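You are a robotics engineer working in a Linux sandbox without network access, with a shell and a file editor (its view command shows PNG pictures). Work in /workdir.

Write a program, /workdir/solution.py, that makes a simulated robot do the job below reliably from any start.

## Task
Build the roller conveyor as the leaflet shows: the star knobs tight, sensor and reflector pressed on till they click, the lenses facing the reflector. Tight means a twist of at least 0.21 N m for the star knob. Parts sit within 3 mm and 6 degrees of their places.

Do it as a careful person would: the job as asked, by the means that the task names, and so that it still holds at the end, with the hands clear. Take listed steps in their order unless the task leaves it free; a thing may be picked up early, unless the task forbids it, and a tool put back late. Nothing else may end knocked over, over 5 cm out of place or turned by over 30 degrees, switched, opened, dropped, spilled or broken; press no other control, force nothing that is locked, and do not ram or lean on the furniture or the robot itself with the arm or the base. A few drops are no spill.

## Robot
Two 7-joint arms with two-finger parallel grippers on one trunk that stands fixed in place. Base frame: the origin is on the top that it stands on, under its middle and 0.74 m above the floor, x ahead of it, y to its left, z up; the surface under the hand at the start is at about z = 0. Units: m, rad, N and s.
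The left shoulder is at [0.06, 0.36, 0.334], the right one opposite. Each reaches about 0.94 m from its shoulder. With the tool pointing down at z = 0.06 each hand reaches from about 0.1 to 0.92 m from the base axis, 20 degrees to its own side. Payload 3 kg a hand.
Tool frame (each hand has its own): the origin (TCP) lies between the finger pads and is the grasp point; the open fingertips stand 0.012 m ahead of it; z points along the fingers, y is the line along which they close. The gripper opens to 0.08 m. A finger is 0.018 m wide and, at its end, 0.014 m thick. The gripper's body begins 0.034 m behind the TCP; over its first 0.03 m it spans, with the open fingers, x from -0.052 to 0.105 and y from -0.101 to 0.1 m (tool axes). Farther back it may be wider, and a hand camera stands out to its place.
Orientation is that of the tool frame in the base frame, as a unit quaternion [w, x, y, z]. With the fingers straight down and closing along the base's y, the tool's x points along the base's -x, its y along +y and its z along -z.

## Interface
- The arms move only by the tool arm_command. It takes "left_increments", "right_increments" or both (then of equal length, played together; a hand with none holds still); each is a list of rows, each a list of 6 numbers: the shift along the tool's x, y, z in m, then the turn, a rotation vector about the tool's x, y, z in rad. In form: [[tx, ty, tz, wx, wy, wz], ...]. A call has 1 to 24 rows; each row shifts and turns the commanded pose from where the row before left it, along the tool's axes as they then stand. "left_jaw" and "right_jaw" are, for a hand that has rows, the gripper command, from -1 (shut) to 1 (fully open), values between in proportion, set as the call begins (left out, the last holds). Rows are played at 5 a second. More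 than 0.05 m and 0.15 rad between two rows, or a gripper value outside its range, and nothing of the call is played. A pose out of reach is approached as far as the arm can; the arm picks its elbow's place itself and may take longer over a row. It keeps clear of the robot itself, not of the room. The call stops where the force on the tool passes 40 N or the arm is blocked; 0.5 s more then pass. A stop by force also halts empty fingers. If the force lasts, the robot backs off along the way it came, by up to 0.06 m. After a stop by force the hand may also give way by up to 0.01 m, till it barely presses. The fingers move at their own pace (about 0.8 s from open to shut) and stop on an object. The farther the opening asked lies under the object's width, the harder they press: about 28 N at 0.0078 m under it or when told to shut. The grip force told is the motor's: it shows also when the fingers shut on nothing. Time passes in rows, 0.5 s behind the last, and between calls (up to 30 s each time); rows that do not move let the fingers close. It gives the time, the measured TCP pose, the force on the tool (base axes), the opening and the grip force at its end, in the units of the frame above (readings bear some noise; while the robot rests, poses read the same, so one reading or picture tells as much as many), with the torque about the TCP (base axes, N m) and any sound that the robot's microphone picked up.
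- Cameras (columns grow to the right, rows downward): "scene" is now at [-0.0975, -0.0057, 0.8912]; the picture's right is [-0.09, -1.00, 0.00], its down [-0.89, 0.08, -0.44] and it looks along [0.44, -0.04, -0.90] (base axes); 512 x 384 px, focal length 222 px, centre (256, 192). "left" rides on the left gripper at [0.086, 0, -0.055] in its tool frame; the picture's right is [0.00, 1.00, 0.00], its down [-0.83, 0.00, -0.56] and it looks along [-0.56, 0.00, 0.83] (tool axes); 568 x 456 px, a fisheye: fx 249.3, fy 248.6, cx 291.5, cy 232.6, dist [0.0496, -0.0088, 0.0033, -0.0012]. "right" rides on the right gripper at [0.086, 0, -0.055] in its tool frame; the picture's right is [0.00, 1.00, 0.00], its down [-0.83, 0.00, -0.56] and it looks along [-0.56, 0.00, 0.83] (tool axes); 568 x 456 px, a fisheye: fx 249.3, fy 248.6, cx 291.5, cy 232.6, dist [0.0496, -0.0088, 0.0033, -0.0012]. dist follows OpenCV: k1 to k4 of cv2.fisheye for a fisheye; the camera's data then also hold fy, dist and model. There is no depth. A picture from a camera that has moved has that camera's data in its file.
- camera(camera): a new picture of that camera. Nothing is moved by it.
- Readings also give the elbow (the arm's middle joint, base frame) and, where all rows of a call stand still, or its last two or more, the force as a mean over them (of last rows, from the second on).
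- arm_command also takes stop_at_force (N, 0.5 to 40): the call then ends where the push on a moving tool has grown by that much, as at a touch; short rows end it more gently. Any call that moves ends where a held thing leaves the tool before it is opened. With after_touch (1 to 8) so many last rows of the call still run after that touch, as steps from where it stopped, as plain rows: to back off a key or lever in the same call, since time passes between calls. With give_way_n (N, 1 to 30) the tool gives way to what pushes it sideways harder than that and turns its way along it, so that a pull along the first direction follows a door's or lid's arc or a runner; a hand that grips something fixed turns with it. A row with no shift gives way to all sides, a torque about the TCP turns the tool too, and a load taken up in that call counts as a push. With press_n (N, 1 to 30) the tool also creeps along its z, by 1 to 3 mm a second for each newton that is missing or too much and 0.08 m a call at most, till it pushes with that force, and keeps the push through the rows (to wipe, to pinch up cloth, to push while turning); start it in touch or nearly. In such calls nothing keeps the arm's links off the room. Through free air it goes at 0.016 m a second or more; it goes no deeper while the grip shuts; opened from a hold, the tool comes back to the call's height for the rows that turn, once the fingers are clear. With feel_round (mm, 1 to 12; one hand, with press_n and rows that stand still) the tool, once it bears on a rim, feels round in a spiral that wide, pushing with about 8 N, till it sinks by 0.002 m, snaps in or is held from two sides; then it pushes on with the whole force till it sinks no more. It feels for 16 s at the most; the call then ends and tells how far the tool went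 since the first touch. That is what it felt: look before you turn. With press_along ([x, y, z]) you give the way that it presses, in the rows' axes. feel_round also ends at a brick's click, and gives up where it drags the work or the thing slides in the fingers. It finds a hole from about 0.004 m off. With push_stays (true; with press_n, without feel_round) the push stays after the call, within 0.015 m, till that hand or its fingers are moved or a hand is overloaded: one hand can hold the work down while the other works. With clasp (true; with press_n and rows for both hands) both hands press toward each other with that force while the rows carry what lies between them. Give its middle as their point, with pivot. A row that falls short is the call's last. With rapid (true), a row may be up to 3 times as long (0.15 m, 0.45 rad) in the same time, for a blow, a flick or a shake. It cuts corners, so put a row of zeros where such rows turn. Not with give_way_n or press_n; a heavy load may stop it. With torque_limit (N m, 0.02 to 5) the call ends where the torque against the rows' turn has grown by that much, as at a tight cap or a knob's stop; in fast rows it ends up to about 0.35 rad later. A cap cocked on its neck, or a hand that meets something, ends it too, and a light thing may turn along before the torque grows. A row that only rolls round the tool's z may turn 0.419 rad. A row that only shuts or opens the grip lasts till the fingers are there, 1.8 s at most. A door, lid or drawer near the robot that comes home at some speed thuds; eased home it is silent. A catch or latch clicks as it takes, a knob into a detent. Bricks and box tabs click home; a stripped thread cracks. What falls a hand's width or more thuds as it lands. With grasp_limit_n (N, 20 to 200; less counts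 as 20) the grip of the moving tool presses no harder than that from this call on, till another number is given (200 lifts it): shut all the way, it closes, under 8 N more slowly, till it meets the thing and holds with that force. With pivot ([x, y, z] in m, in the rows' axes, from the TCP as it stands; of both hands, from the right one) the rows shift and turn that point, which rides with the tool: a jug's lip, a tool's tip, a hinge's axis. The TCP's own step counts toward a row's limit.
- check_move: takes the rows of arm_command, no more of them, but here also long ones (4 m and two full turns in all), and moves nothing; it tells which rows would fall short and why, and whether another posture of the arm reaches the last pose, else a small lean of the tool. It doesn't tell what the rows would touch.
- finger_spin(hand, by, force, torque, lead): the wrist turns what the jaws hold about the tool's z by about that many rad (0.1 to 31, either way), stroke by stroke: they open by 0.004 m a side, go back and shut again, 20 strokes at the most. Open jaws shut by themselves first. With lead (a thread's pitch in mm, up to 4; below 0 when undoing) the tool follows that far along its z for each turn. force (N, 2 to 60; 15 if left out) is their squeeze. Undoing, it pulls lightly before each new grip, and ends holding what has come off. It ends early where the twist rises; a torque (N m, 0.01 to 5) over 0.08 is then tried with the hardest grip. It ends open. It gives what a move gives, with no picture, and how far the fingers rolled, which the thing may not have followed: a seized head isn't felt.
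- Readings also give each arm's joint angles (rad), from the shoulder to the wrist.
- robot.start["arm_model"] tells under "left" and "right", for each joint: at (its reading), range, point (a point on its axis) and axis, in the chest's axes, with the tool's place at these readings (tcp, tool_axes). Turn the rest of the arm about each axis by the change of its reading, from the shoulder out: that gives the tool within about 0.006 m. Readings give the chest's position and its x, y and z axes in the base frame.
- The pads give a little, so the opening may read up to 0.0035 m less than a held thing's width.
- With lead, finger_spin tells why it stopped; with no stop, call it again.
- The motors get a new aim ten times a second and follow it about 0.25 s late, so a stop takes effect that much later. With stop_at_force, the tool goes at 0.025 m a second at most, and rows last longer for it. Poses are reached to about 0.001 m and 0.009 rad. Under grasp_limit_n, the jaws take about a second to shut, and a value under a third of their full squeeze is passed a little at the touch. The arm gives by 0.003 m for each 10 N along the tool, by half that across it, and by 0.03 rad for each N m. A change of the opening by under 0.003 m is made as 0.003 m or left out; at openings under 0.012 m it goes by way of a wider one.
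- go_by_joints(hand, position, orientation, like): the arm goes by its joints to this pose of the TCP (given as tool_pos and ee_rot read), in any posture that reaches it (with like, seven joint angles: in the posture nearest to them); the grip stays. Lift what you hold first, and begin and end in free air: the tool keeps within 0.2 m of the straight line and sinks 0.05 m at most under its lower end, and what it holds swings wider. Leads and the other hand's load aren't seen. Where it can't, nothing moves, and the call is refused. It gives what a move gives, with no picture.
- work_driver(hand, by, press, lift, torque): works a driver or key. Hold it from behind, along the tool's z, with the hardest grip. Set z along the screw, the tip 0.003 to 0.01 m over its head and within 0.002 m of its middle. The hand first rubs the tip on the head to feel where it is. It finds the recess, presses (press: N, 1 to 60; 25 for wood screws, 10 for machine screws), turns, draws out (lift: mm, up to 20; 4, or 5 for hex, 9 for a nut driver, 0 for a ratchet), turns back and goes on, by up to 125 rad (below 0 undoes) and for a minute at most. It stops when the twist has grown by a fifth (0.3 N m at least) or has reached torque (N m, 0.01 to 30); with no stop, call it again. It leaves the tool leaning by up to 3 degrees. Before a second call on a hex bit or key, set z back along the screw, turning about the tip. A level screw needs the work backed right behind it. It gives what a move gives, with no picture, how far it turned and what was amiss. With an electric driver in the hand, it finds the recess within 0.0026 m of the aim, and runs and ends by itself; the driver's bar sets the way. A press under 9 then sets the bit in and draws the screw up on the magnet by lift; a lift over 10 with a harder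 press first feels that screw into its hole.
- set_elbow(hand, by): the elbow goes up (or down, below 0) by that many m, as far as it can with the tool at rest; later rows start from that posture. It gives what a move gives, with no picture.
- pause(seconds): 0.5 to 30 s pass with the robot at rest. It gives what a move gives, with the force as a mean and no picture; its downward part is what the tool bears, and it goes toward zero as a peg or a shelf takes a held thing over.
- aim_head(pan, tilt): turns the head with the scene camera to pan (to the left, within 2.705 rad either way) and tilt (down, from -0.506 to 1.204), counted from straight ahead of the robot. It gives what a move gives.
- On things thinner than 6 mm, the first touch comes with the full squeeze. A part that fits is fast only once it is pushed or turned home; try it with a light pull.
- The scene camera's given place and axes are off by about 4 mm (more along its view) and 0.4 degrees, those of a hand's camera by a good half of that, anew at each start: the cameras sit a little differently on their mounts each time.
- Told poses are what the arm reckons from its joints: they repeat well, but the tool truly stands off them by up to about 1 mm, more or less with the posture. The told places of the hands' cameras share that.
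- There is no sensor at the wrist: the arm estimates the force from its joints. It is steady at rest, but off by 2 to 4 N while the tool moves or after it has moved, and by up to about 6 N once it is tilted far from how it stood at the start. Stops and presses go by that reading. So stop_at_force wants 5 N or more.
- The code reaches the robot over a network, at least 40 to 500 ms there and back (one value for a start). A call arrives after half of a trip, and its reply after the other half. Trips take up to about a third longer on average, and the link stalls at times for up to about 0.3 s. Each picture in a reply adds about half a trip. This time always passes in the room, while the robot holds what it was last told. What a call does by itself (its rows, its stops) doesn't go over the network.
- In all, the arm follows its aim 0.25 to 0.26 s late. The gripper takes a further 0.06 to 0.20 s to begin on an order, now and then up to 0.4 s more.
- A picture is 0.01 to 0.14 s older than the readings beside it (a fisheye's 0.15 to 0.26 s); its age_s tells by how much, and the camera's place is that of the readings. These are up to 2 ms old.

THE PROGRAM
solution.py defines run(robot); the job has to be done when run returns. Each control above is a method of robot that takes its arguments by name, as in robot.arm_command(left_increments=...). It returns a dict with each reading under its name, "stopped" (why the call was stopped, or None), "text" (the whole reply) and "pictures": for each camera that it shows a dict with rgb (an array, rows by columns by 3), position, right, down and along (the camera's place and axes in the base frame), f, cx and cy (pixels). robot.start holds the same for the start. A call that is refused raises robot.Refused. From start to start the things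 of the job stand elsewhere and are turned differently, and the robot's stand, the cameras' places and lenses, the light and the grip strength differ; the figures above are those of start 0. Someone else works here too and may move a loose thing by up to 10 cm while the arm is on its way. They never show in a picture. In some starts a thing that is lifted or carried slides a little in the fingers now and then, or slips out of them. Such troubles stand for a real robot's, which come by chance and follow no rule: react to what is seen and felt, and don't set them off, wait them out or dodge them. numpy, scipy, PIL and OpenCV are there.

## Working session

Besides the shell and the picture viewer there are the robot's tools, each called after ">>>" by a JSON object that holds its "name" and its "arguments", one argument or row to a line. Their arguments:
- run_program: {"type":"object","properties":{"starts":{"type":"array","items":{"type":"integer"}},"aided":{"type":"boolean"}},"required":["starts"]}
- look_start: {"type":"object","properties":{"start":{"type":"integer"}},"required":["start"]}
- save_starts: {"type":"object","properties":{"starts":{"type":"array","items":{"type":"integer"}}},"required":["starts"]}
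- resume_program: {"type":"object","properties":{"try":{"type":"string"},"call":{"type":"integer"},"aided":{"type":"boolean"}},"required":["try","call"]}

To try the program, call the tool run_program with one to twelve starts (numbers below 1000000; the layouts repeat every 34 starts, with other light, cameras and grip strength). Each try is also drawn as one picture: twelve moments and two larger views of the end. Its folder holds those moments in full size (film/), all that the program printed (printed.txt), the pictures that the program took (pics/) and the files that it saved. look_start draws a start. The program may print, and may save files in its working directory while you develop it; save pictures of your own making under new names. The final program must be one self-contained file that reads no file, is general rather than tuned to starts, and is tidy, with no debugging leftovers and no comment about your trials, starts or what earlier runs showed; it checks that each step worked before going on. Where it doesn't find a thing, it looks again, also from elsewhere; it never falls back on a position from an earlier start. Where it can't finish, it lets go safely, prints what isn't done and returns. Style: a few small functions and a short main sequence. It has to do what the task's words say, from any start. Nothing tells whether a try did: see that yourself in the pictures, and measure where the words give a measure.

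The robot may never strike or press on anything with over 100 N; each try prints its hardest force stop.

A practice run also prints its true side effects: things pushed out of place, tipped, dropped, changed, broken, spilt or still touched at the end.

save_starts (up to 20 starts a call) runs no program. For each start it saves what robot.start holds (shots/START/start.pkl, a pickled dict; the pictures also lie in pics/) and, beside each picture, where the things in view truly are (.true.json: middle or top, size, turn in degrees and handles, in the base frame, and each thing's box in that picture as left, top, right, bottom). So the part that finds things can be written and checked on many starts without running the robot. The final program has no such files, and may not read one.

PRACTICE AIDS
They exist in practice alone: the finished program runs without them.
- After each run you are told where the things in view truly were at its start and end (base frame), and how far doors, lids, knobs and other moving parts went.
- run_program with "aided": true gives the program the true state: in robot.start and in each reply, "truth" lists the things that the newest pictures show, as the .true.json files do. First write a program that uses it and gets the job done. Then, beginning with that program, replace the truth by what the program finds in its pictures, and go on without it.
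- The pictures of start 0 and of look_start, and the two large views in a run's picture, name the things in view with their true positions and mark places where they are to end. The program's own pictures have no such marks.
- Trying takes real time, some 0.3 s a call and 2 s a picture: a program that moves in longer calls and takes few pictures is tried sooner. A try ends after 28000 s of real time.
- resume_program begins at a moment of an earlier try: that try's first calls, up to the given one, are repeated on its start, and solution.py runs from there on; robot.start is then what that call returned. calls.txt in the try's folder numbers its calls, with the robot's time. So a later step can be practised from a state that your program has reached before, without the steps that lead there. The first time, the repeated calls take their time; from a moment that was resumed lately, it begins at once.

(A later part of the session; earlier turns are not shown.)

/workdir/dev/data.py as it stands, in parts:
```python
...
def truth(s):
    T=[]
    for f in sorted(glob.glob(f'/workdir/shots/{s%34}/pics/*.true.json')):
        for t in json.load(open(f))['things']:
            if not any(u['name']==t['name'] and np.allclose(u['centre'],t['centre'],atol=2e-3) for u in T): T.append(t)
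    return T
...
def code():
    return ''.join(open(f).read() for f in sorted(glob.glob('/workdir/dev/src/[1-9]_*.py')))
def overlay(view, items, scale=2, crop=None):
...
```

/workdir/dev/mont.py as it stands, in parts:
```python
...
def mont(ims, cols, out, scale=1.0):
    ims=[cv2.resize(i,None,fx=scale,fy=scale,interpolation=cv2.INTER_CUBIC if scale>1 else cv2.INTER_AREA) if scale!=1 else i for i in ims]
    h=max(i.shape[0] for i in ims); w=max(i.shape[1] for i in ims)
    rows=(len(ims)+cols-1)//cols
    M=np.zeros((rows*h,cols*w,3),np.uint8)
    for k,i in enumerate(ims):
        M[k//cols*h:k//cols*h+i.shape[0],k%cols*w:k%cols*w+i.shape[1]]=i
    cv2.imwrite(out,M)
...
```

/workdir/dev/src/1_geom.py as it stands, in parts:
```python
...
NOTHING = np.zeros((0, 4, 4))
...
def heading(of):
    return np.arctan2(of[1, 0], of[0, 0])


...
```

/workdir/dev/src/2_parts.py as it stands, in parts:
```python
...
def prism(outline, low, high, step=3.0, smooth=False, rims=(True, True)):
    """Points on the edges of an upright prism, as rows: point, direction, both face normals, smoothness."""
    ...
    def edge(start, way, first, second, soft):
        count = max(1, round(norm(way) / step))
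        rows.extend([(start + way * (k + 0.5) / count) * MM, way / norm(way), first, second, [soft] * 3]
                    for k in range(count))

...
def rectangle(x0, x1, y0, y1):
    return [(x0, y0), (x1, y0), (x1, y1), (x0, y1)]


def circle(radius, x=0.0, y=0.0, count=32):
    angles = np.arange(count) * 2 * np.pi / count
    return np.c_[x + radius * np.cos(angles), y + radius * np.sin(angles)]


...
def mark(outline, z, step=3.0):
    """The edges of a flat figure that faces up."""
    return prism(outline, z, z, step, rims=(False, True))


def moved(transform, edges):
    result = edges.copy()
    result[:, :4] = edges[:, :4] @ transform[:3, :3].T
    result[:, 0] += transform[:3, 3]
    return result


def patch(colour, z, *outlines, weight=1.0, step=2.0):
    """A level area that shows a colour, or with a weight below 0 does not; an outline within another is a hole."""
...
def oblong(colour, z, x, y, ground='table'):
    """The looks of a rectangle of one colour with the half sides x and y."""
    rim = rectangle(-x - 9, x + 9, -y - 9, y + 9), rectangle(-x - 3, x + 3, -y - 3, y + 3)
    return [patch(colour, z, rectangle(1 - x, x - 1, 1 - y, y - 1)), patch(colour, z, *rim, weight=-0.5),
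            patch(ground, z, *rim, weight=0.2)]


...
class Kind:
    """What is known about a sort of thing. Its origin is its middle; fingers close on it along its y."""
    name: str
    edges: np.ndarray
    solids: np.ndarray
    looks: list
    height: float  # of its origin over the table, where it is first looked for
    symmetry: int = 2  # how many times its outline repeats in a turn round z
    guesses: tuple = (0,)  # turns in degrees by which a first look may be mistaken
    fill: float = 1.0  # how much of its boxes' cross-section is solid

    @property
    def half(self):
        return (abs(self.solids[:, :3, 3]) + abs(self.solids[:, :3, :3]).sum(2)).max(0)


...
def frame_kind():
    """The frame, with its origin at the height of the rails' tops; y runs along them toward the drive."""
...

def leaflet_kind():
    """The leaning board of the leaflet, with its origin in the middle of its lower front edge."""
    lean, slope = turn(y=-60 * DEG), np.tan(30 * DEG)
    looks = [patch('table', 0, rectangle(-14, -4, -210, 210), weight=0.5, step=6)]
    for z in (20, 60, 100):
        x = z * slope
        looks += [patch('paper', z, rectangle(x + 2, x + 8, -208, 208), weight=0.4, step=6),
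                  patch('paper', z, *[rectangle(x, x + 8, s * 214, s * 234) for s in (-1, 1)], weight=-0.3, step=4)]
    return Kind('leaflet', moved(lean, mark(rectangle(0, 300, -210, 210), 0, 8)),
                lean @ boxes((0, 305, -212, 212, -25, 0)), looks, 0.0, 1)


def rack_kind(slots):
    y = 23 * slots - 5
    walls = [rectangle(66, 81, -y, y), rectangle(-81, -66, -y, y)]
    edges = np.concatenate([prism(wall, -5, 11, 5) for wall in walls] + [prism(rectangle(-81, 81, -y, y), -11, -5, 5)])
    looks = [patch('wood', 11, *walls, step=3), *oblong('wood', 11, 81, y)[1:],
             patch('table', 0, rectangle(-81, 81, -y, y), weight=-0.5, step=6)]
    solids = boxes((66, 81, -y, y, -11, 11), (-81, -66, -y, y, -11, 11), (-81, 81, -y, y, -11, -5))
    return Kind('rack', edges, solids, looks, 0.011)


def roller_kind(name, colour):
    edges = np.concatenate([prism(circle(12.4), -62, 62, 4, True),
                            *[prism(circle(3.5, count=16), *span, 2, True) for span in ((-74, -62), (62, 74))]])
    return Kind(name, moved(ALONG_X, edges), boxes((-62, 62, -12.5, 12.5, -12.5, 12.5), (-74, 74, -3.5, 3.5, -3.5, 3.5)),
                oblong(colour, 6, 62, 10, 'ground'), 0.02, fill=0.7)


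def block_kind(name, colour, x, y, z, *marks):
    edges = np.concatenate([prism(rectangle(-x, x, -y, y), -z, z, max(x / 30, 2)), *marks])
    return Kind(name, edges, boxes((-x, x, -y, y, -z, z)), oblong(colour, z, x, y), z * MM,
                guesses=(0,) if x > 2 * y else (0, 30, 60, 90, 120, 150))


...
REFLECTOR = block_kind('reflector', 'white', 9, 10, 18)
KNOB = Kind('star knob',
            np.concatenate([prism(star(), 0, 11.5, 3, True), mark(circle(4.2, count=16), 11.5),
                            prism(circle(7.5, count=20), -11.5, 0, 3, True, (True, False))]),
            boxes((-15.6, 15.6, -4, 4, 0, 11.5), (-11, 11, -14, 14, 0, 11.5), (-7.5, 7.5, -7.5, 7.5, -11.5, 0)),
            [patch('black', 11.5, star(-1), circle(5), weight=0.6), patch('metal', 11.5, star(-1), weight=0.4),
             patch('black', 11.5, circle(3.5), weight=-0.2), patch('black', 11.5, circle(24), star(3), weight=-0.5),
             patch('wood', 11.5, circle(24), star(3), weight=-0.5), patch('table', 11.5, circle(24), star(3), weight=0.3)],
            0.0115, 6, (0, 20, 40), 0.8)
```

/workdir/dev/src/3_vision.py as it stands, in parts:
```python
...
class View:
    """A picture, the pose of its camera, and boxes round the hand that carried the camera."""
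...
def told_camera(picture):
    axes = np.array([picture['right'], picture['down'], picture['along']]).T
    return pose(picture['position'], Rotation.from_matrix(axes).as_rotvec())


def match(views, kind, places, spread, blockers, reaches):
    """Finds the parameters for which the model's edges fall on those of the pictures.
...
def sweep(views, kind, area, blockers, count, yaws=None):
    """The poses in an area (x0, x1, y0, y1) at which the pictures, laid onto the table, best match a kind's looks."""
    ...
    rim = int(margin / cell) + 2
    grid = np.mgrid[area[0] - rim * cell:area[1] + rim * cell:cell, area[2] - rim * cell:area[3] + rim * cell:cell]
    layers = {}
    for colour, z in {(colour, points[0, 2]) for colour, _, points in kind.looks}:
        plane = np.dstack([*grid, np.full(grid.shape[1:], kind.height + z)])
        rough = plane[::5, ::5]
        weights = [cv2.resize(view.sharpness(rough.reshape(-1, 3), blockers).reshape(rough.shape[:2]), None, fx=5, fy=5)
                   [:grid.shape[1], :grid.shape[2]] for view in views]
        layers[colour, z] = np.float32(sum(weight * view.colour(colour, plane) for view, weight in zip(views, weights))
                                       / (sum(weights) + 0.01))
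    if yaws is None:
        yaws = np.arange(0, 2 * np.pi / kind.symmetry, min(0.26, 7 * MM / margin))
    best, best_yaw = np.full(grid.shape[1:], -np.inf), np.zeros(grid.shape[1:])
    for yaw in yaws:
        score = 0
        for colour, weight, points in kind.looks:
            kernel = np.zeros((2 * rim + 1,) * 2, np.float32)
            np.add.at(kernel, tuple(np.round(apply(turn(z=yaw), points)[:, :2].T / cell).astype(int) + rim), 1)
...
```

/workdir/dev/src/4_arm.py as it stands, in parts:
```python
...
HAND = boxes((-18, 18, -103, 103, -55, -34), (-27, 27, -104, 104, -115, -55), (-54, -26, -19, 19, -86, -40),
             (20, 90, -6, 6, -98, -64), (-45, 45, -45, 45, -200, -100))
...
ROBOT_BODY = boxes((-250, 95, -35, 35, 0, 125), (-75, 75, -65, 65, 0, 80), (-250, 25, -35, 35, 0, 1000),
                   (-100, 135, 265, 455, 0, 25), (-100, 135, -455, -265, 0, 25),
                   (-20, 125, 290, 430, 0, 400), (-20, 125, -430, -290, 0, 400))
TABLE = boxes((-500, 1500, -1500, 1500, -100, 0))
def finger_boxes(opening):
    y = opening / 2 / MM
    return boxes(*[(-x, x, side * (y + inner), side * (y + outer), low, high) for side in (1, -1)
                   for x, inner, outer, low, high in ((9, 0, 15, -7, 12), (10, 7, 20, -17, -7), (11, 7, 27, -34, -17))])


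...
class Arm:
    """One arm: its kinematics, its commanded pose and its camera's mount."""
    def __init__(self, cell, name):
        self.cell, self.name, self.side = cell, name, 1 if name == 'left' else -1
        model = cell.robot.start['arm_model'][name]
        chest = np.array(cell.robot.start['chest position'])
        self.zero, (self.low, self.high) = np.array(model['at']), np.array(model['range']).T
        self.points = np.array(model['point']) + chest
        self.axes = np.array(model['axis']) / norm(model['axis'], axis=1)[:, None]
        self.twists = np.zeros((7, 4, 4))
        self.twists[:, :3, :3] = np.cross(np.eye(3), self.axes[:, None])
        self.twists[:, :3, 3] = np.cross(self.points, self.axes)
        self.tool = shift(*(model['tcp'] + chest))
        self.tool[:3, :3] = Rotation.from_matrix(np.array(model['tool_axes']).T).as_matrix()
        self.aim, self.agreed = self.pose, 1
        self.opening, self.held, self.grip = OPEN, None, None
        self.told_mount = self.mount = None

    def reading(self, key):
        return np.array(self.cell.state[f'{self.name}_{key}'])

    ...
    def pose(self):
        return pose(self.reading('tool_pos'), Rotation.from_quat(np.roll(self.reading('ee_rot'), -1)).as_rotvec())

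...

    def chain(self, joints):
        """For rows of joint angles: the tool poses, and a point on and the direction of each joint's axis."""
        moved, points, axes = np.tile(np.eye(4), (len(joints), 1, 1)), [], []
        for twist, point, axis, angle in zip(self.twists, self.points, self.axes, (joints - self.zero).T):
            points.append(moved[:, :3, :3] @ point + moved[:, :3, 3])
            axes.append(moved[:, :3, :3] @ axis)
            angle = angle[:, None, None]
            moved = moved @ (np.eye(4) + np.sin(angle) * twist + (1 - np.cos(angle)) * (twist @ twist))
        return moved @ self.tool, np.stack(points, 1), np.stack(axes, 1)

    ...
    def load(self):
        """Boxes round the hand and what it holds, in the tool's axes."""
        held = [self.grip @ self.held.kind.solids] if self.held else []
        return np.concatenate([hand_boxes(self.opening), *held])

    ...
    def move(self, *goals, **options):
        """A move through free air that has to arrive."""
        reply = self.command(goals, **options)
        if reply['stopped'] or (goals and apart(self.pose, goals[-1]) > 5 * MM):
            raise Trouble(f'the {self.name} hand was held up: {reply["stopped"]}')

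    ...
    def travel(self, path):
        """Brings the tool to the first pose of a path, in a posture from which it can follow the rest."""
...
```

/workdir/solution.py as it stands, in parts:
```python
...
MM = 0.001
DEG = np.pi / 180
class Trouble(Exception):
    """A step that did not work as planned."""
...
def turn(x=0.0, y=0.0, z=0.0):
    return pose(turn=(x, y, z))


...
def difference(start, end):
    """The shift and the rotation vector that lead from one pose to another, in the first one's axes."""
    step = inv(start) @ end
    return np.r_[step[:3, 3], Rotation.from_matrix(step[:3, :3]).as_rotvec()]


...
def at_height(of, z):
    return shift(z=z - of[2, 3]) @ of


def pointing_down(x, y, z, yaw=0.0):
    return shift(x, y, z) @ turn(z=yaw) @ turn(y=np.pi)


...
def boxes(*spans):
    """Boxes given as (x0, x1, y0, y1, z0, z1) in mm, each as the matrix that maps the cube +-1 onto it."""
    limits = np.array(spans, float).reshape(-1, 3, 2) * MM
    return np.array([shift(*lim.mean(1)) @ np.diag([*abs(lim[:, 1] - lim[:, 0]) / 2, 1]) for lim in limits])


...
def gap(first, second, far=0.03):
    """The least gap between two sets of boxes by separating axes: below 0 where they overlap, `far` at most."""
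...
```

View /workdir/v/a.png

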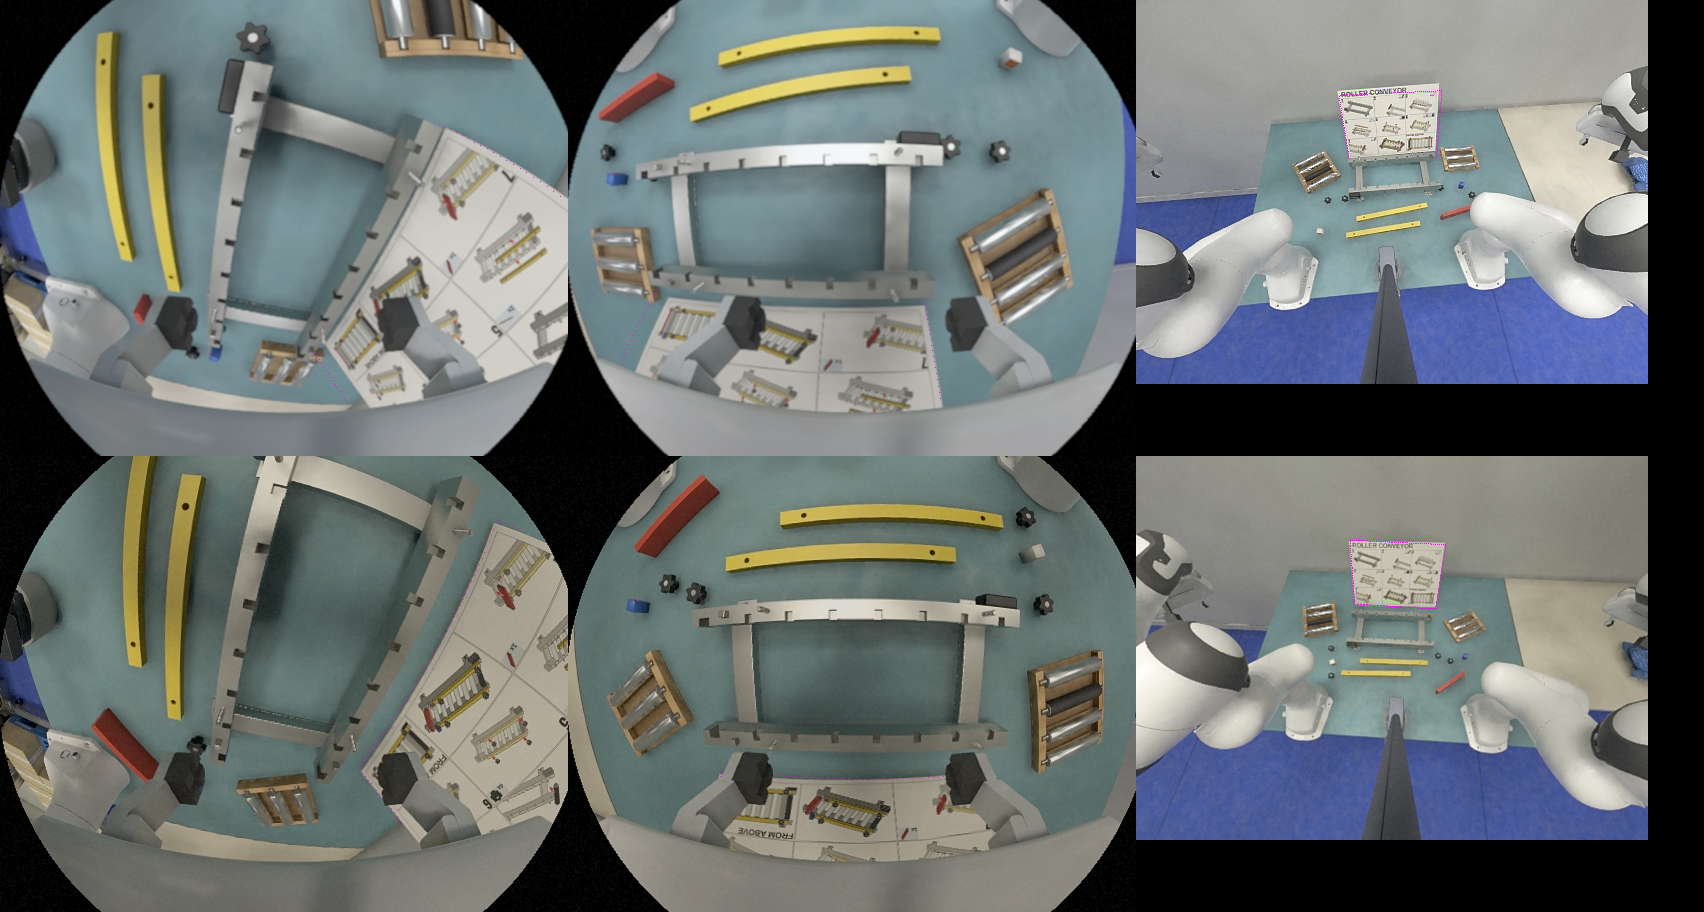

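```bash
cd /workdir && python3 - <<'E'
s=open('dev/src/2_parts.py').read()
a=s.index("def leaflet_kind"); b=s.index("def rack_kind")
s=s[:a]+'''def leaflet_kind():
    """The leaning board of the leaflet, with its origin in the middle of its lower front edge."""
    lean, slope = turn(y=-60 * DEG), np.tan(30 * DEG)
    looks = [patch('table', 0, rectangle(-14, -4, -210, 210), weight=0.2, step=6),
             patch('table', 275, rectangle(160, 170, -210, 210), weight=0.2, step=6)]
    for z in (15, 90, 165, 245):
        x = z * slope
        looks += [patch('paper', z, rectangle(x, x + 6, -208, 208), weight=0.25, step=6),
                  patch('paper', z, *[rectangle(x, x + 6, s * 214, s * 230) for s in (-1, 1)], weight=-0.2, step=4)]
    solids = np.concatenate([lean @ boxes((0, 305, -212, 212, -25, 0)), boxes((70, 195, -212, 212, 0, 100))])
    return Kind('leaflet', moved(lean, mark(rectangle(0, 300, -210, 210), 0, 8)), solids, looks, 0.0, 1)


'''+s[b:]
s=s.replace('''    fill: float = 1.0  # how much of its boxes' cross-section is solid
''','''    fill: float = 1.0  # how much of its boxes' cross-section is solid
    width: float = 0.0  # between the fingers
    play: float = 0.006  # between it and each open finger
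    offsets: tuple = (0,)  # where the fingers may take it, in mm from its middle toward the camera, best first
    heights: tuple = (0,)  # and in mm above its middle
''')
s=s.replace("oblong(colour, 6, 62, 10, 'ground'), 0.02, fill=0.7)","oblong(colour, 6, 62, 10, 'ground'), 0.02, fill=0.7, width=0.025, play=0.0035,\n                offsets=(0, 15, -15, 30, -30), heights=(2, 5))")
a=s.index("def block_kind"); b=s.index("KNOB = Kind")
s=s[:a]+'''def block_kind(name, colour, x, y, z, *marks, **details):
    edges = np.concatenate([prism(rectangle(-x, x, -y, y), -z, z, max(x / 30, 2)), *marks])
    return Kind(name, edges, boxes((-x, x, -y, y, -z, z)), oblong(colour, z, x, y), z * MM, width=2 * y * MM, **details)


FRAME, LEAFLET, RACKS = frame_kind(), leaflet_kind(), [rack_kind(4), rack_kind(3)]
DRIVE_ROLLER, STEEL_ROLLER = roller_kind('drive roller', 'black'), roller_kind('steel roller', 'steel')
GUIDE = block_kind('side guide', 'yellow', 152, 10, 8, *[mark(circle(3.4, x, 0, 16), 8) for x in (-120, 120)],
                   offsets=(15, 0, 30, -20, 50, -45), heights=(10.5, 12.5, 14.5))
END_STOP = block_kind('end stop', 'red', 74, 7, 23, offsets=(0, 15, -15, 35, -35), heights=(14, 21))
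SENSOR, REFLECTOR = (block_kind(name, colour, 9, 10, 18, guesses=range(0, 180, 30), heights=(13, 18))
                     for name, colour in (('light sensor', 'blue'), ('reflector', 'white')))
'''+s[b:]
s=s.replace("0.0115, 6, (0, 20, 40), 0.8)","0.0115, 6, (0, 20, 40), 0.8, 0.028, heights=(10, 14, 17.5))")
open('dev/src/2_parts.py','w').write(s)

s=open('dev/src/3_vision.py').read()
s=s.replace('''        layers[colour, z] = np.float32(sum(weight * view.colour(colour, plane) for view, weight in zip(views, weights))
                                       / (sum(weights) + 0.01))''','''        shown = sum(weight * view.colour(colour, plane) for view, weight in zip(views, weights))
        layers[colour, z] = np.float32((shown + 0.003) / (sum(weights) + 0.01))''')
open('dev/src/3_vision.py','w').write(s)

s=open('dev/src/4_arm.py').read()
s=s.replace("        self.told_mount = self.mount = None\n","        self.mount = np.eye(4)\n")
s=s.replace('''    def chain(self, joints):''','''    def look(self):
        picture = self.cell.robot.camera(camera=self.name)['pictures'][self.name]
        hand = np.concatenate([finger_boxes(self.reading('width')), HAND])
        return View(picture, told_camera(picture) @ self.mount, self.pose @ hand)

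    def chain(self, joints):''')
open('dev/src/4_arm.py','w').write(s)
E
cat > dev/src/5_cell.py <<'E'
# ---------------------------------------------------------------- the things on the table

TABLE_TOP = (0.06, 0.72, -0.6, 0.6)
UNSEEN = boxes((100, 800, -600, 600, 0, 90), (600, 800, -400, 400, 0, 270))
STOCK = {DRIVE_ROLLER: 1, STEEL_ROLLER: 6, GUIDE: 2, KNOB: 4, SENSOR: 1, REFLECTOR: 1, END_STOP: 1}


@dataclass(eq=False)
class Thing:
    kind: Kind
    pose: np.ndarray
    fitted: bool = False

    @property
    def solids(self):
        return self.pose @ self.kind.solids


class Cell:
    """The robot and what it knows of the things on the table."""

    def __init__(self, robot):
        self.robot, self.state, self.things = robot, robot.start, []
        self.frame = self.leaflet = None
        self.arms = [Arm(self, 'left'), Arm(self, 'right')]

    def do(self, control, **arguments):
        self.state = getattr(self.robot, control)(**arguments)
        return self.state

    def other(self, arm):
        return self.arms[arm is self.arms[0]]

    def loose(self, kind):
        return [thing for thing in self.things if thing.kind is kind and not thing.fitted]

    def solids(self, *without):
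        return np.concatenate([ROBOT_BODY, *[thing.solids for thing in self.things if thing not in without]])

    def obstacles(self, arm, *without):
        return np.concatenate([TABLE, self.other(arm).solids(), self.solids(*without), NOTHING if self.frame else UNSEEN])

    def large_obstacles(self, arm):
        fixed = [self.frame.pose @ boxes((-87, 87, -197, 197, -60, 35))] if self.frame else [UNSEEN]
        return np.concatenate([TABLE, ROBOT_BODY, self.other(arm).solids(), *fixed,
                               self.leaflet.solids if self.leaflet else NOTHING])

    def find(self, kind, views, count, area=TABLE_TOP, without=(), yaws=None):
        """The poses of up to so many things of a kind that are not yet known, the surest first."""
        others = [thing for thing in self.things if thing not in without]
        blockers, results = self.solids(*without), []
        screens = np.concatenate([ROBOT_BODY, *[thing.solids for thing in others if thing.kind in (FRAME, LEAFLET)]])
        taken = self.solids(*without, *[thing for thing in others if thing.kind in RACKS and kind.fill == 0.7])
        for start, score in sweep(views, kind, area, screens, 2 * count + 4, yaws):
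            if score > 0.7 and gap(start @ kind.solids, taken) > -9 * MM:
                doubt = 4 + 30 * kind.half[1]
                place, share = max((fit(views, kind, start @ turn(z=guess * DEG), (doubt, doubt, 1, 0.3, 0.3, 5), blockers,
                                        (doubt, 4, 3, 2, 1.5)) for guess in kind.guesses), key=lambda found: found[1])
                results.append((score + share, share, place))
        found = []
        for _, share, place in sorted(results, key=lambda result: -result[0]):
            if share > 0.35 and len(found) < count and gap(place @ kind.solids, taken) > -5 * MM:
                found.append(place)
                taken = np.concatenate([taken, place @ kind.solids])
        return found


def park(arm):
    arm.travel([pointing_down(0.25, arm.side * 0.66, 0.36, arm.side * 0.6)])


def views_from(arm, poses):
    views = []
    for goal in poses:
        arm.travel([goal])
        views.append(arm.look())
    return views


def calibrate(arm, views, frame):
    """Finds how the hand's camera sits on its mount from views of the frame, and corrects the views."""
    cameras = [inv(view.camera) for view in views]
    spread = np.array([6, 6, 0.3, 0.1, 0.1, 1.5, 2.5, 2.5, 2.5, 0.3, 0.3, 0.3]) * np.tile(np.repeat([MM, DEG], 3), 2)
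    values, share = match(views, FRAME, lambda v: [inv(pose(v[6:9], v[9:])) @ camera @ frame @ pose(v[:3], v[3:6])
                                                   for camera in cameras], spread, NOTHING, (8, 6, 4, 3, 2, 1.5, 1.5))
    if share < 0.5:
        raise Trouble(f'the {arm.name} camera does not see the frame clearly')
    arm.mount = pose(values[6:9], values[9:])
    for view in views:
        view.camera = view.camera @ arm.mount
    return frame @ pose(values[:3], values[3:6])


def survey(cell):
    """Looks the table over with both hands' cameras and notes all that is on it."""
    for arm in cell.arms:
        arm.move(at_height(arm.aim, 0.38), pointing_down(0.42, arm.side * 0.42, 0.38))
    park(cell.arms[1])
    overview, leaflet_views, frames = [], [], []
    for arm in cell.arms:
        views = views_from(arm, [pointing_down(0.38, 0.04 + arm.side * 0.32, 0.28) @ turn(y=0.4),
                                 *[pointing_down(0.38, 0.05, 0.21, yaw * arm.side) for yaw in (-1.3, 0, 1.3)],
                                 pointing_down(0.42, 0.05, 0.24) @ turn(y=0.4),
                                 pointing_down(0.5, 0.03 + arm.side * 0.13, 0.36) @ turn(y=-0.25)])
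        if not frames:
            starts = [start @ turn(z=yaw) for start, _ in sweep(views, FRAME, TABLE_TOP, NOTHING, 2) for yaw in (0, np.pi)]
            frames.append(max((fit(views, FRAME, start, (8, 8, 1, 0.3, 0.3, 2), NOTHING, (9, 7, 5, 4, 3))
                               for start in starts), key=lambda found: found[1])[0])
        frames.append(calibrate(arm, views[:5], frames[-1]))
        views[5].camera = views[5].camera @ arm.mount
        overview += [views[0], views[4]]
        leaflet_views += views[1:]
        park(arm)
    cell.frame = Thing(FRAME, frames[1] @ pose(*np.split(difference(*frames[1:]) / 2, 2)), True)
    cell.things.append(cell.frame)
    for place in cell.find(LEAFLET, leaflet_views, 1, yaws=np.arange(-40, 41, 2) * DEG):
        cell.leaflet = Thing(LEAFLET, place)
        cell.things.append(cell.leaflet)
    for kind, count in {**dict.fromkeys(RACKS, 1), **STOCK}.items():
        cell.things += [Thing(kind, place) for place in cell.find(kind, overview, count)]


E
cat > dev/build.sh <<'E'
#!/bin/bash
# usage: build.sh [extra files...]
cd /workdir; cat dev/src/[1-9]_*.py "$@" > solution.py; python3 -m py_compile solution.py && wc -l solution.py
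E
cat > dev/debug.py <<'E'


# ---- development logging
import pickle, time, traceback
np.set_printoptions(precision=2, suppress=True, linewidth=220)
LOG = open('log.txt', 'w'); SHOTS = []; CELL = []; NCALL = [0]
def log(*a):
    t = CELL[0].state.get('time', 0) if CELL else 0
    print(f'[{t:6.1f} #{NCALL[0]}]', *a, file=LOG, flush=True)
def show(P): 
    return f'{P[:3,3]*1000}{Rotation.from_matrix(P[:3,:3]).as_rotvec()/DEG}'
def dshow(A, B):
    d = difference(A, B); return f'{d[:3]*1000}{d[3:]/DEG}'
_init = Cell.__init__
def _i(self, robot):
    _init(self, robot); CELL[:] = [self]
Cell.__init__ = _i
_do = Cell.do
def _d(self, control, **kw):
    r = _do(self, control, **kw); NCALL[0] += 1
    side = kw.get('hand') or ('left' if 'left_increments' in kw else 'right')
    opts = {k: v for k, v in kw.items() if 'increments' not in k and k not in ('like', 'position', 'orientation')}
    known = ('time', 'left_', 'right_', 'chest', 'head', 'stopped', 'text', 'pictures', 'truth')
    extra = {k: v for k, v in r.items() if not k.startswith(known)}
    log(control, side, len(kw.get(side + '_increments', [])), opts, np.array(r[side + '_tool_pos']) * 1000, 'F', np.array(r[side + '_force']), 'w', r[side + '_width'], r['stopped'] or '', extra or '')
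    return r
Cell.do = _d
_look = Arm.look
def _l(self):
    v = _look(self); NCALL[0] += 1; v.n = len(SHOTS)
    SHOTS.append(dict(name=self.name, pic=v.lens, tool=self.pose, mount=self.mount, width=float(self.reading('width')), fits=[]))
    log('look', self.name, v.n); return v
Arm.look = _l
_fit = fit
def fit(views, kind, start, spread, blockers, *a, **k):
    r = _fit(views, kind, start, spread, blockers, *a, **k)
    if len(views) <= 3:
        log('   fit', kind.name, [v.n for v in views], dshow(start, r[0]), f'{r[1]:.2f}')
        for v in views: SHOTS[v.n]['fits'].append((kind.name, start, r[0], r[1], np.float32(blockers), spread))
    return r
def save_state(name='state.pkl'):
    c = CELL[0]
    pickle.dump(dict(things=[(t.kind.name, t.kind.half, t.pose, t.fitted) for t in c.things], mounts=[a.mount for a in c.arms]), open(name, 'wb'))
def finish():
    for s in SHOTS:
        s['pic'] = dict(s['pic']); s['pic']['rgb'] = cv2.imencode('.jpg', s['pic']['rgb'], [cv2.IMWRITE_JPEG_QUALITY, 97])[1]
    pickle.dump(SHOTS, open('shots.pkl', 'wb'))
    if CELL: save_state()
_run = run
def run(robot):
    try:
        _run(robot)
    except Exception:
        log(traceback.format_exc()); print(traceback.format_exc()[-600:])
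    finally:
        finish()
E
cat > /tmp/m.py <<'E'
def run(robot):
    cell = Cell(robot)
    survey(cell)
    for t in cell.things: log(t.kind.name, show(t.pose))
E
dev/build.sh /tmp/m.py dev/debug.py; head -30 runs/007_start6/calls.txt; ls runs/007_start6 runs/007_start6/pics | head -30; du -sh runs; df -h /workdir | tail -1
```

```text
864 solution.py
1 3.8 s arm_command
2 4.1 s check_move
3 7.1 s arm_command
4 8.6 s arm_command
5 8.9 s check_move
6 11.8 s arm_command
7 12.1 s camera
8 14.6 s go_by_joints
9 14.8 s check_move
10 16.4 s arm_command
11 16.6 s camera
12 19.3 s go_by_joints
13 19.6 s check_move
14 21.1 s arm_command
15 21.3 s camera
16 24.5 s arm_command
17 24.7 s camera
18 28.0 s arm_command
19 28.2 s camera
20 28.6 s check_move
21 32.1 s arm_command
22 32.3 s camera
23 35.4 s go_by_joints
24 35.7 s check_move
25 37.4 s arm_command
26 40.3 s go_by_joints
27 40.5 s check_move
28 42.8 s arm_command
29 43.0 s camera
30 47.2 s go_by_joints
runs/007_start6:
calls.txt
film
film.png
log.pkl
pics
printed.txt
solution.py

runs/007_start6/pics:
000_left.json
000_left.png
000_right.json
000_right.png
000_scene.json
000_scene.png
008_scene.json
008_scene.png
012_left.json
012_left.png
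017_left.json
017_left.png
020_left.json
020_left.png
022_left.json
022_left.png
026_left.json
026_left.png
035_right.json
035_right.png
176M	runs
/dev/vda        252G  1.8G   80G   3% /
```

>>> {"name": "run_program", "arguments": {
  "starts": [0,16,9,5]
}}

```text
start 0: the program ran to its end; ended at 71 s after 49 calls; force stops 0; side effects: none; picture: runs/008_start0/film.png
truly, at the start (base frame, m): drive roller middle [0.452, 0.284, 0.02], turned -62.0 degrees; steel roller middle [0.412, 0.262, 0.02], turned -62.0 degrees; steel roller middle [0.493, 0.306, 0.02], turned -62.0 degrees; steel roller middle [0.533, 0.328, 0.02], turned -62.0 degrees; steel roller middle [0.435, -0.38, 0.02], turned -90.0 degrees; steel roller middle [0.481, -0.38, 0.02], turned -90.0 degrees; steel roller middle [0.527, -0.38, 0.02], turned -90.0 degrees; side guide middle [0.165, 0.005, 0.008], turned -86.0 degrees; side guide middle [0.237, -0.037, 0.008], turned -83.0 degrees; end stop middle [0.207, -0.309, 0.023], turned 12.0 degrees; star knob middle [0.314, 0.236, 0.012], turned -71.0 degrees; star knob middle [0.33, -0.26, 0.011], turned -60.0 degrees; star knob middle [0.315, 0.162, 0.012], turned -60.0 degrees; star knob middle [0.282, -0.39, 0.012], turned -113.0 degrees; light sensor middle [0.332, -0.354, 0.018], turned -112.0 degrees; reflector middle [0.176, 0.26, 0.018], turned -100.0 degrees
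truly, at the end (base frame, m): drive roller middle [0.452, 0.284, 0.02], turned -62.0 degrees; steel roller middle [0.412, 0.262, 0.02], turned -62.0 degrees; steel roller middle [0.493, 0.306, 0.02], turned -62.0 degrees; steel roller middle [0.533, 0.328, 0.02], turned -62.0 degrees; steel roller middle [0.435, -0.38, 0.02], turned -90.0 degrees; steel roller middle [0.481, -0.38, 0.02], turned -90.0 degrees; steel roller middle [0.527, -0.38, 0.02], turned -90.0 degrees; side guide middle [0.165, 0.005, 0.008], turned -86.0 degrees; side guide middle [0.237, -0.037, 0.008], turned -83.0 degrees; end stop middle [0.207, -0.309, 0.023], turned 12.0 degrees; star knob middle [0.314, 0.236, 0.012], turned -71.0 degrees; star knob middle [0.33, -0.26, 0.011], turned -60.0 degrees; star knob middle [0.315, 0.162, 0.012], turned -60.0 degrees; star knob middle [0.282, -0.39, 0.012], turned -113.0 degrees; light sensor middle [0.332, -0.354, 0.018], turned -112.0 degrees; reflector middle [0.176, 0.26, 0.018], turned -100.0 degrees

start 16: the program ran to its end; ended at 78 s after 49 calls; force stops 0; side effects: none; picture: runs/008_start16/film.png
truly, at the start (base frame, m): drive roller middle [0.491, 0.412, 0.02], turned -112.0 degrees; steel roller middle [0.448, 0.429, 0.02], turned -112.0 degrees; steel roller middle [0.534, 0.395, 0.02], turned -112.0 degrees; steel roller middle [0.577, 0.378, 0.02], turned -112.0 degrees; steel roller middle [0.487, -0.287, 0.02], turned -95.0 degrees; steel roller middle [0.533, -0.291, 0.02], turned -95.0 degrees; steel roller middle [0.579, -0.295, 0.02], turned -95.0 degrees; side guide middle [0.165, 0.055, 0.008], turned -103.0 degrees; side guide middle [0.238, 0.092, 0.008], turned -90.0 degrees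; end stop middle [0.23, -0.269, 0.023], turned 15.0 degrees; star knob middle [0.239, 0.315, 0.012], turned -99.0 degrees; star knob middle [0.381, -0.177, 0.012], turned -84.0 degrees; star knob middle [0.347, 0.323, 0.012], turned -115.0 degrees; star knob middle [0.2, -0.132, 0.012], turned -64.0 degrees; light sensor middle [0.396, -0.29, 0.018], turned -81.0 degrees; reflector middle [0.261, 0.406, 0.018], turned -72.0 degrees
truly, at the end (base frame, m): drive roller middle [0.491, 0.412, 0.02], turned -112.0 degrees; steel roller middle [0.448, 0.429, 0.02], turned -112.0 degrees; steel roller middle [0.534, 0.395, 0.02], turned -112.0 degrees; steel roller middle [0.577, 0.378, 0.02], turned -112.0 degrees; steel roller middle [0.487, -0.287, 0.02], turned -95.0 degrees; steel roller middle [0.533, -0.291, 0.02], turned -95.0 degrees; steel roller middle [0.579, -0.295, 0.02], turned -95.0 degrees; side guide middle [0.165, 0.055, 0.008], turned -103.0 degrees; side guide middle [0.238, 0.092, 0.008], turned -90.0 degrees; end stop middle [0.23, -0.269, 0.023], turned 15.0 degrees; star knob middle [0.239, 0.315, 0.012], turned -99.0 degrees; star knob middle [0.381, -0.177, 0.012], turned -84.0 degrees; star knob middle [0.347, 0.323, 0.012], turned -115.0 degrees; star knob middle [0.2, -0.132, 0.012], turned -64.0 degrees; light sensor middle [0.396, -0.29, 0.018], turned -81.0 degrees

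start 9: the program ran to its end; ended at 73 s after 49 calls; force stops 0; side effects: none; picture: runs/008_start9/film.png
truly, at the start (base frame, m): drive roller middle [0.424, 0.298, 0.02], turned -77.0 degrees; steel roller middle [0.379, 0.288, 0.02], turned -77.0 degrees; steel roller middle [0.469, 0.308, 0.02], turned -77.0 degrees; steel roller middle [0.514, 0.318, 0.02], turned -77.0 degrees; steel roller middle [0.349, -0.324, 0.02], turned -89.0 degrees; steel roller middle [0.395, -0.323, 0.02], turned -89.0 degrees; steel roller middle [0.441, -0.322, 0.02], turned -89.0 degrees; side guide middle [0.208, -0.064, 0.008], turned -93.0 degrees; side guide middle [0.286, -0.03, 0.008], turned -94.0 degrees; end stop middle [0.153, -0.226, 0.023], turned 3.0 degrees; star knob middle [0.217, 0.131, 0.012], turned -118.0 degrees; star knob middle [0.274, -0.225, 0.012], turned -56.0 degrees; star knob middle [0.381, 0.039, 0.012], turned -97.0 degrees; star knob middle [0.226, -0.313, 0.012], turned -70.0 degrees; light sensor middle [0.279, -0.443, 0.018], turned -126.0 degrees; reflector middle [0.188, 0.271, 0.018], turned -120.0 degrees
truly, at the end (base frame, m): drive roller middle [0.424, 0.298, 0.02], turned -77.0 degrees; steel roller middle [0.379, 0.288, 0.02], turned -77.0 degrees; steel roller middle [0.469, 0.308, 0.02], turned -77.0 degrees; steel roller middle [0.514, 0.318, 0.02], turned -77.0 degrees; steel roller middle [0.349, -0.324, 0.02], turned -89.0 degrees; steel roller middle [0.395, -0.323, 0.02], turned -89.0 degrees; steel roller middle [0.441, -0.322, 0.02], turned -89.0 degrees; side guide middle [0.208, -0.064, 0.008], turned -93.0 degrees; side guide middle [0.286, -0.03, 0.008], turned -94.0 degrees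; end stop middle [0.153, -0.226, 0.023], turned 3.0 degrees; star knob middle [0.217, 0.131, 0.012], turned -118.0 degrees; star knob middle [0.274, -0.225, 0.012], turned -56.0 degrees; star knob middle [0.381, 0.039, 0.012], turned -97.0 degrees; star knob middle [0.226, -0.313, 0.012], turned -70.0 degrees; light sensor middle [0.279, -0.443, 0.018], turned -126.0 degrees; reflector middle [0.188, 0.271, 0.018], turned -120.0 degrees

start 5: the program ran to its end; ended at 67 s after 49 calls; force stops 0; side effects: none; picture: runs/008_start5/film.png
truly, at the start (base frame, m): drive roller middle [0.441, 0.267, 0.02], turned -97.0 degrees; steel roller middle [0.395, 0.273, 0.02], turned -97.0 degrees; steel roller middle [0.487, 0.262, 0.02], turned -97.0 degrees; steel roller middle [0.532, 0.256, 0.02], turned -97.0 degrees; steel roller middle [0.358, -0.399, 0.02], turned -90.0 degrees; steel roller middle [0.404, -0.399, 0.02], turned -90.0 degrees; steel roller middle [0.45, -0.399, 0.02], turned -90.0 degrees; side guide middle [0.189, -0.065, 0.008], turned -78.0 degrees; side guide middle [0.275, -0.07, 0.008], turned -88.0 degrees; end stop middle [0.206, -0.314, 0.023], turned 6.0 degrees; star knob middle [0.176, 0.193, 0.012], turned -112.0 degrees; star knob middle [0.257, -0.256, 0.012], turned -75.0 degrees; star knob middle [0.278, 0.201, 0.012], turned -61.0 degrees; star knob middle [0.284, -0.336, 0.012], turned -68.0 degrees; light sensor middle [0.281, -0.403, 0.018], turned -104.0 degrees; reflector middle [0.214, 0.283, 0.018], turned -83.0 degrees
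truly, at the end (base frame, m): drive roller middle [0.441, 0.267, 0.02], turned -97.0 degrees; steel roller middle [0.395, 0.273, 0.02], turned -97.0 degrees; steel roller middle [0.487, 0.262, 0.02], turned -97.0 degrees; steel roller middle [0.532, 0.256, 0.02], turned -97.0 degrees; steel roller middle [0.358, -0.399, 0.02], turned -90.0 degrees; steel roller middle [0.404, -0.399, 0.02], turned -90.0 degrees; steel roller middle [0.45, -0.399, 0.02], turned -90.0 degrees; side guide middle [0.189, -0.065, 0.008], turned -78.0 degrees; side guide middle [0.275, -0.07, 0.008], turned -88.0 degrees; end stop middle [0.206, -0.314, 0.023], turned 6.0 degrees; star knob middle [0.176, 0.193, 0.012], turned -112.0 degrees; star knob middle [0.257, -0.256, 0.012], turned -75.0 degrees; star knob middle [0.278, 0.201, 0.012], turned -61.0 degrees; star knob middle [0.284, -0.336, 0.012], turned -68.0 degrees; light sensor middle [0.281, -0.403, 0.018], turned -104.0 degrees; reflector middle [0.214, 0.283, 0.018], turned -83.0 degrees
```

```bash
cd /workdir && cat > dev/chk.py <<'E'
import sys; sys.path.insert(0,'/workdir/dev')
from data import *
for d in sys.argv[1:]:
    s=int(d.split('start')[1].strip('/')); T=truth(s); st=pickle.load(open(d+'/state.pkl','rb')); o=[]
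    for n,h,P,f in st['things']:
        c=[(np.linalg.norm(np.array(t['centre'])-P[:3,3]),t) for t in T if t['name']==n]
        if c and n!='leaflet': o.append(f"{n.split()[-1][:4]}:{min(x[0] for x in c)*1000:.1f}")
        else: o.append(f"{n}{np.round(P[:2,3],3)}/{np.degrees(np.arctan2(P[1,0],P[0,0])):.0f}")
    print(s,len(o),' '.join(o))
E
python3 dev/chk.py runs/008_*; grep -h -A12 Traceback runs/008_*/log.txt | head -30; python3 - <<'E'
import sys; sys.path.insert(0,'/workdir/dev')
from data import *; exec(code()); from mont import mont
ims=[]
for s in (0,16,9):
    S=pickle.load(open(f'/workdir/runs/008_start{s}/shots.pkl','rb')); st=pickle.load(open(f'/workdir/runs/008_start{s}/state.pkl','rb'))
    for i in (5,11):
        p=S[i]['pic']; p['rgb']=cv2.imdecode(p['rgb'],1); v=View(p,told_camera(p)@st['mounts'][i//6])
        ims.append(overlay(v,[(LEAFLET.edges,P,NOTHING) for n,h,P,f in st['things'] if n=='leaflet'],1))
mont(ims[::2]+ims[1::2],3,'/workdir/v/a.png')
E
```

```text
0 20 frame[ 0.407 -0.057]/0 leaflet[ 0.536 -0.065]/1 rack[0.472 0.295]/118 rack[ 0.48  -0.381]/89 roll:0.5 roll:1.7 roll:1.2 roll:1.8 roll:1.4 roll:0.9 roll:4.5 guid:1.0 guid:0.9 knob:1.9 knob:0.7 knob:0.7 knob:1.3 sens:1.9 refl:0.7 stop:2.2
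16 19 frame[0.407 0.044]/0 rack[0.511 0.405]/68 rack[ 0.533 -0.289]/85 roll:1.7 roll:3.1 roll:3.2 roll:2.5 roll:2.3 roll:2.5 roll:3.1 guid:1.6 guid:1.7 knob:0.8 knob:2.1 knob:2.1 knob:0.7 sens:2.1 refl:1.1 stop:1.7
5 20 frame[ 0.408 -0.057]/0 leaflet[ 0.584 -0.101]/0 rack[0.464 0.265]/83 rack[ 0.404 -0.4  ]/90 roll:1.4 roll:5.3 roll:1.7 roll:1.4 roll:2.2 roll:0.7 roll:1.0 guid:0.7 guid:1.2 knob:0.5 knob:0.8 knob:0.7 knob:1.2 sens:0.9 refl:0.4 stop:0.3
9 19 frame[ 0.407 -0.056]/-0 rack[0.446 0.303]/103 rack[ 0.395 -0.322]/91 roll:0.9 roll:2.3 roll:0.7 roll:1.7 roll:1.5 roll:2.4 roll:2.2 guid:1.8 guid:1.6 knob:1.6 knob:1.3 knob:1.0 knob:2.0 sens:1.5 refl:1.0 stop:1.6
```

View /workdir/v/a.png

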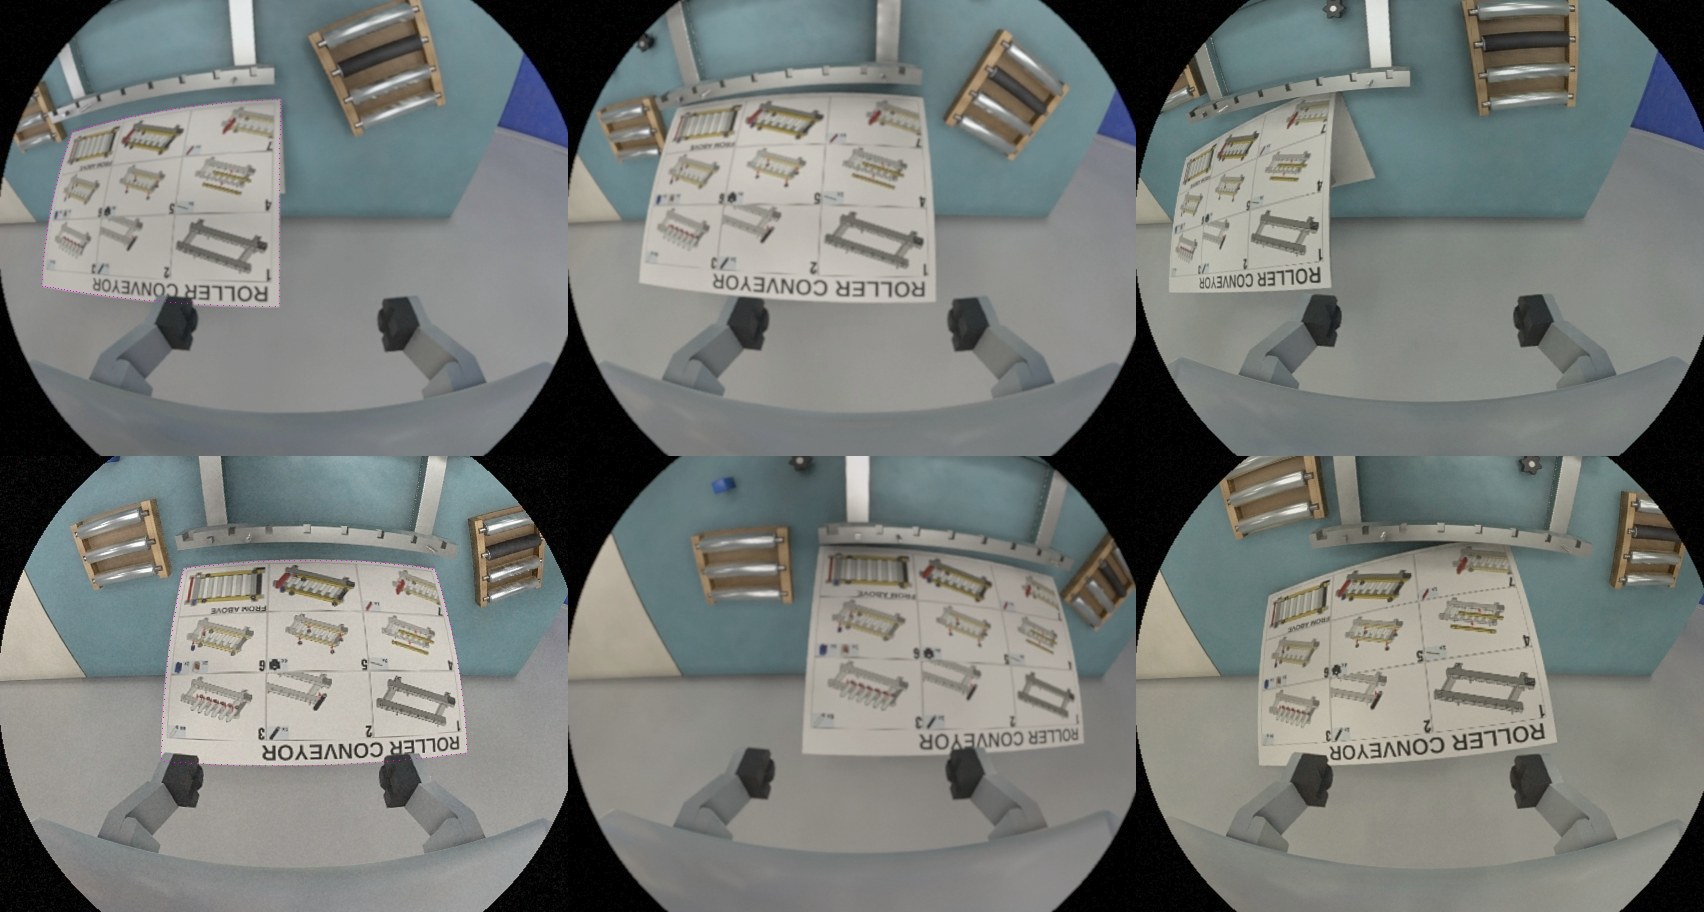

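```bash
cd /workdir && cat >> dev/data.py <<'E'
def shots(d, g):
    import cv2, os
    S=pickle.load(open(d+'/shots.pkl','rb')); st=pickle.load(open(d+'/state.pkl','rb')); V=[]
    for s in S:
        p=s['pic']
        if 'rgb' in p: p['rgb']=cv2.imdecode(p['rgb'],1)
        else: p['rgb']=cv2.imread(f"{d}/pics/{s['call']:03d}_{s['name']}.png")[:,:,::-1].copy()
        v=g['View'](p,g['told_camera'](p)@st['mounts'][s['name']=='right'],s['tool']@np.concatenate([g['finger_boxes'](s['width']),g['HAND']]))
        v.fits=s['fits']; v.tool=s['tool']; V.append(v)
    return V,st
E
python3 - <<'E'
import sys; sys.path.insert(0,'/workdir/dev')
from data import *; exec(code()); from mont import mont
np.set_printoptions(precision=3,suppress=True,linewidth=200)
for s in (0,16,9,5):
    V,st=shots(f'/workdir/runs/008_start{s}',globals()); F=st['things'][0][2]; B=F@FRAME.solids
    for W in ([V[5],V[11]],V[1:6]+V[7:]):
      for p,sc in sweep(W,LEAFLET,TABLE_TOP,B,2,np.arange(-40,41,2)*DEG):
        P,sh=fit(W,LEAFLET,p,(10,10,1,.3,.3,5),B,(10,4,3,2,1.5)); print(s,len(W),p[:2,3],round(heading(p)/DEG),round(sc,2),P[:3,3],difference(np.eye(4),P)[3:]/DEG,round(sh,2),round(gap(P@LEAFLET.solids,B),4))
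E
```

```text
0 2 [ 0.525 -0.062] 0 0.88 [ 0.536 -0.066 -0.   ] [-0.468 -0.902  0.8  ] 0.55 0.0155
0 2 [ 0.477 -0.056] 4 0.75 [ 0.486 -0.055 -0.001] [1.757 0.048 4.635] 0.33 -0.0194
0 10 [ 0.525 -0.062] 0 0.79 [ 0.536 -0.065  0.006] [-0.047 -0.087  0.97 ] 0.74 0.0142
0 10 [0.495 0.052] -28 0.65 [ 0.498  0.051 -0.002] [  0.115   0.207 -28.734] 0.11 -0.0753
16 2 [0.483 0.052] -2 0.8 [ 0.483  0.059 -0.001] [ 0.451  0.141 -3.019] 0.24 -0.0174
16 2 [ 0.459 -0.521] 18 0.64 [ 0.453 -0.51  -0.   ] [-0.005 -0.033 18.511] 0.07 0.03
16 10 [0.507 0.046] 0 0.77 [ 0.517  0.049 -0.   ] [ 0.036  0.183 -2.215] 0.65 -0.0078
16 10 [0.326 0.004] -4 0.68 [ 0.328  0.003 -0.001] [-0.364 -0.16  -3.464] 0.09 -0.0616
9 2 [ 0.537 -0.165] 6 0.69 [ 0.538 -0.182  0.005] [-0.059 -0.129 11.879] 0.83 0.0081
9 2 [ 0.477 -0.129] 0 0.69 [ 0.48  -0.132  0.001] [-0.241 -0.077  1.711] 0.12 -0.0149
9 10 [ 0.465 -0.02 ] -16 0.63 [ 0.468 -0.016  0.001] [  0.159  -0.079 -17.023] 0.08 -0.0669
9 10 [ 0.543 -0.159] 4 0.63 [ 0.547 -0.176 -0.   ] [-1.579  0.267  7.964] 0.45 0.029
5 2 [ 0.573 -0.093] 0 0.78 [ 0.584 -0.101  0.006] [ 0.012 -0.142  0.532] 0.94 0.03
5 2 [ 0.489 -0.068] 0 0.66 [ 0.488 -0.079  0.001] [ 0.201 -0.117  2.893] 0.06 -0.0164
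5 10 [ 0.567 -0.093] 0 0.76 [ 0.584 -0.101  0.006] [-0.024 -0.148  0.412] 0.91 0.03
5 10 [ 0.489 -0.062] 0 0.63 [ 0.494 -0.058 -0.001] [-0.064 -0.075  1.043] 0.1 -0.0186
```

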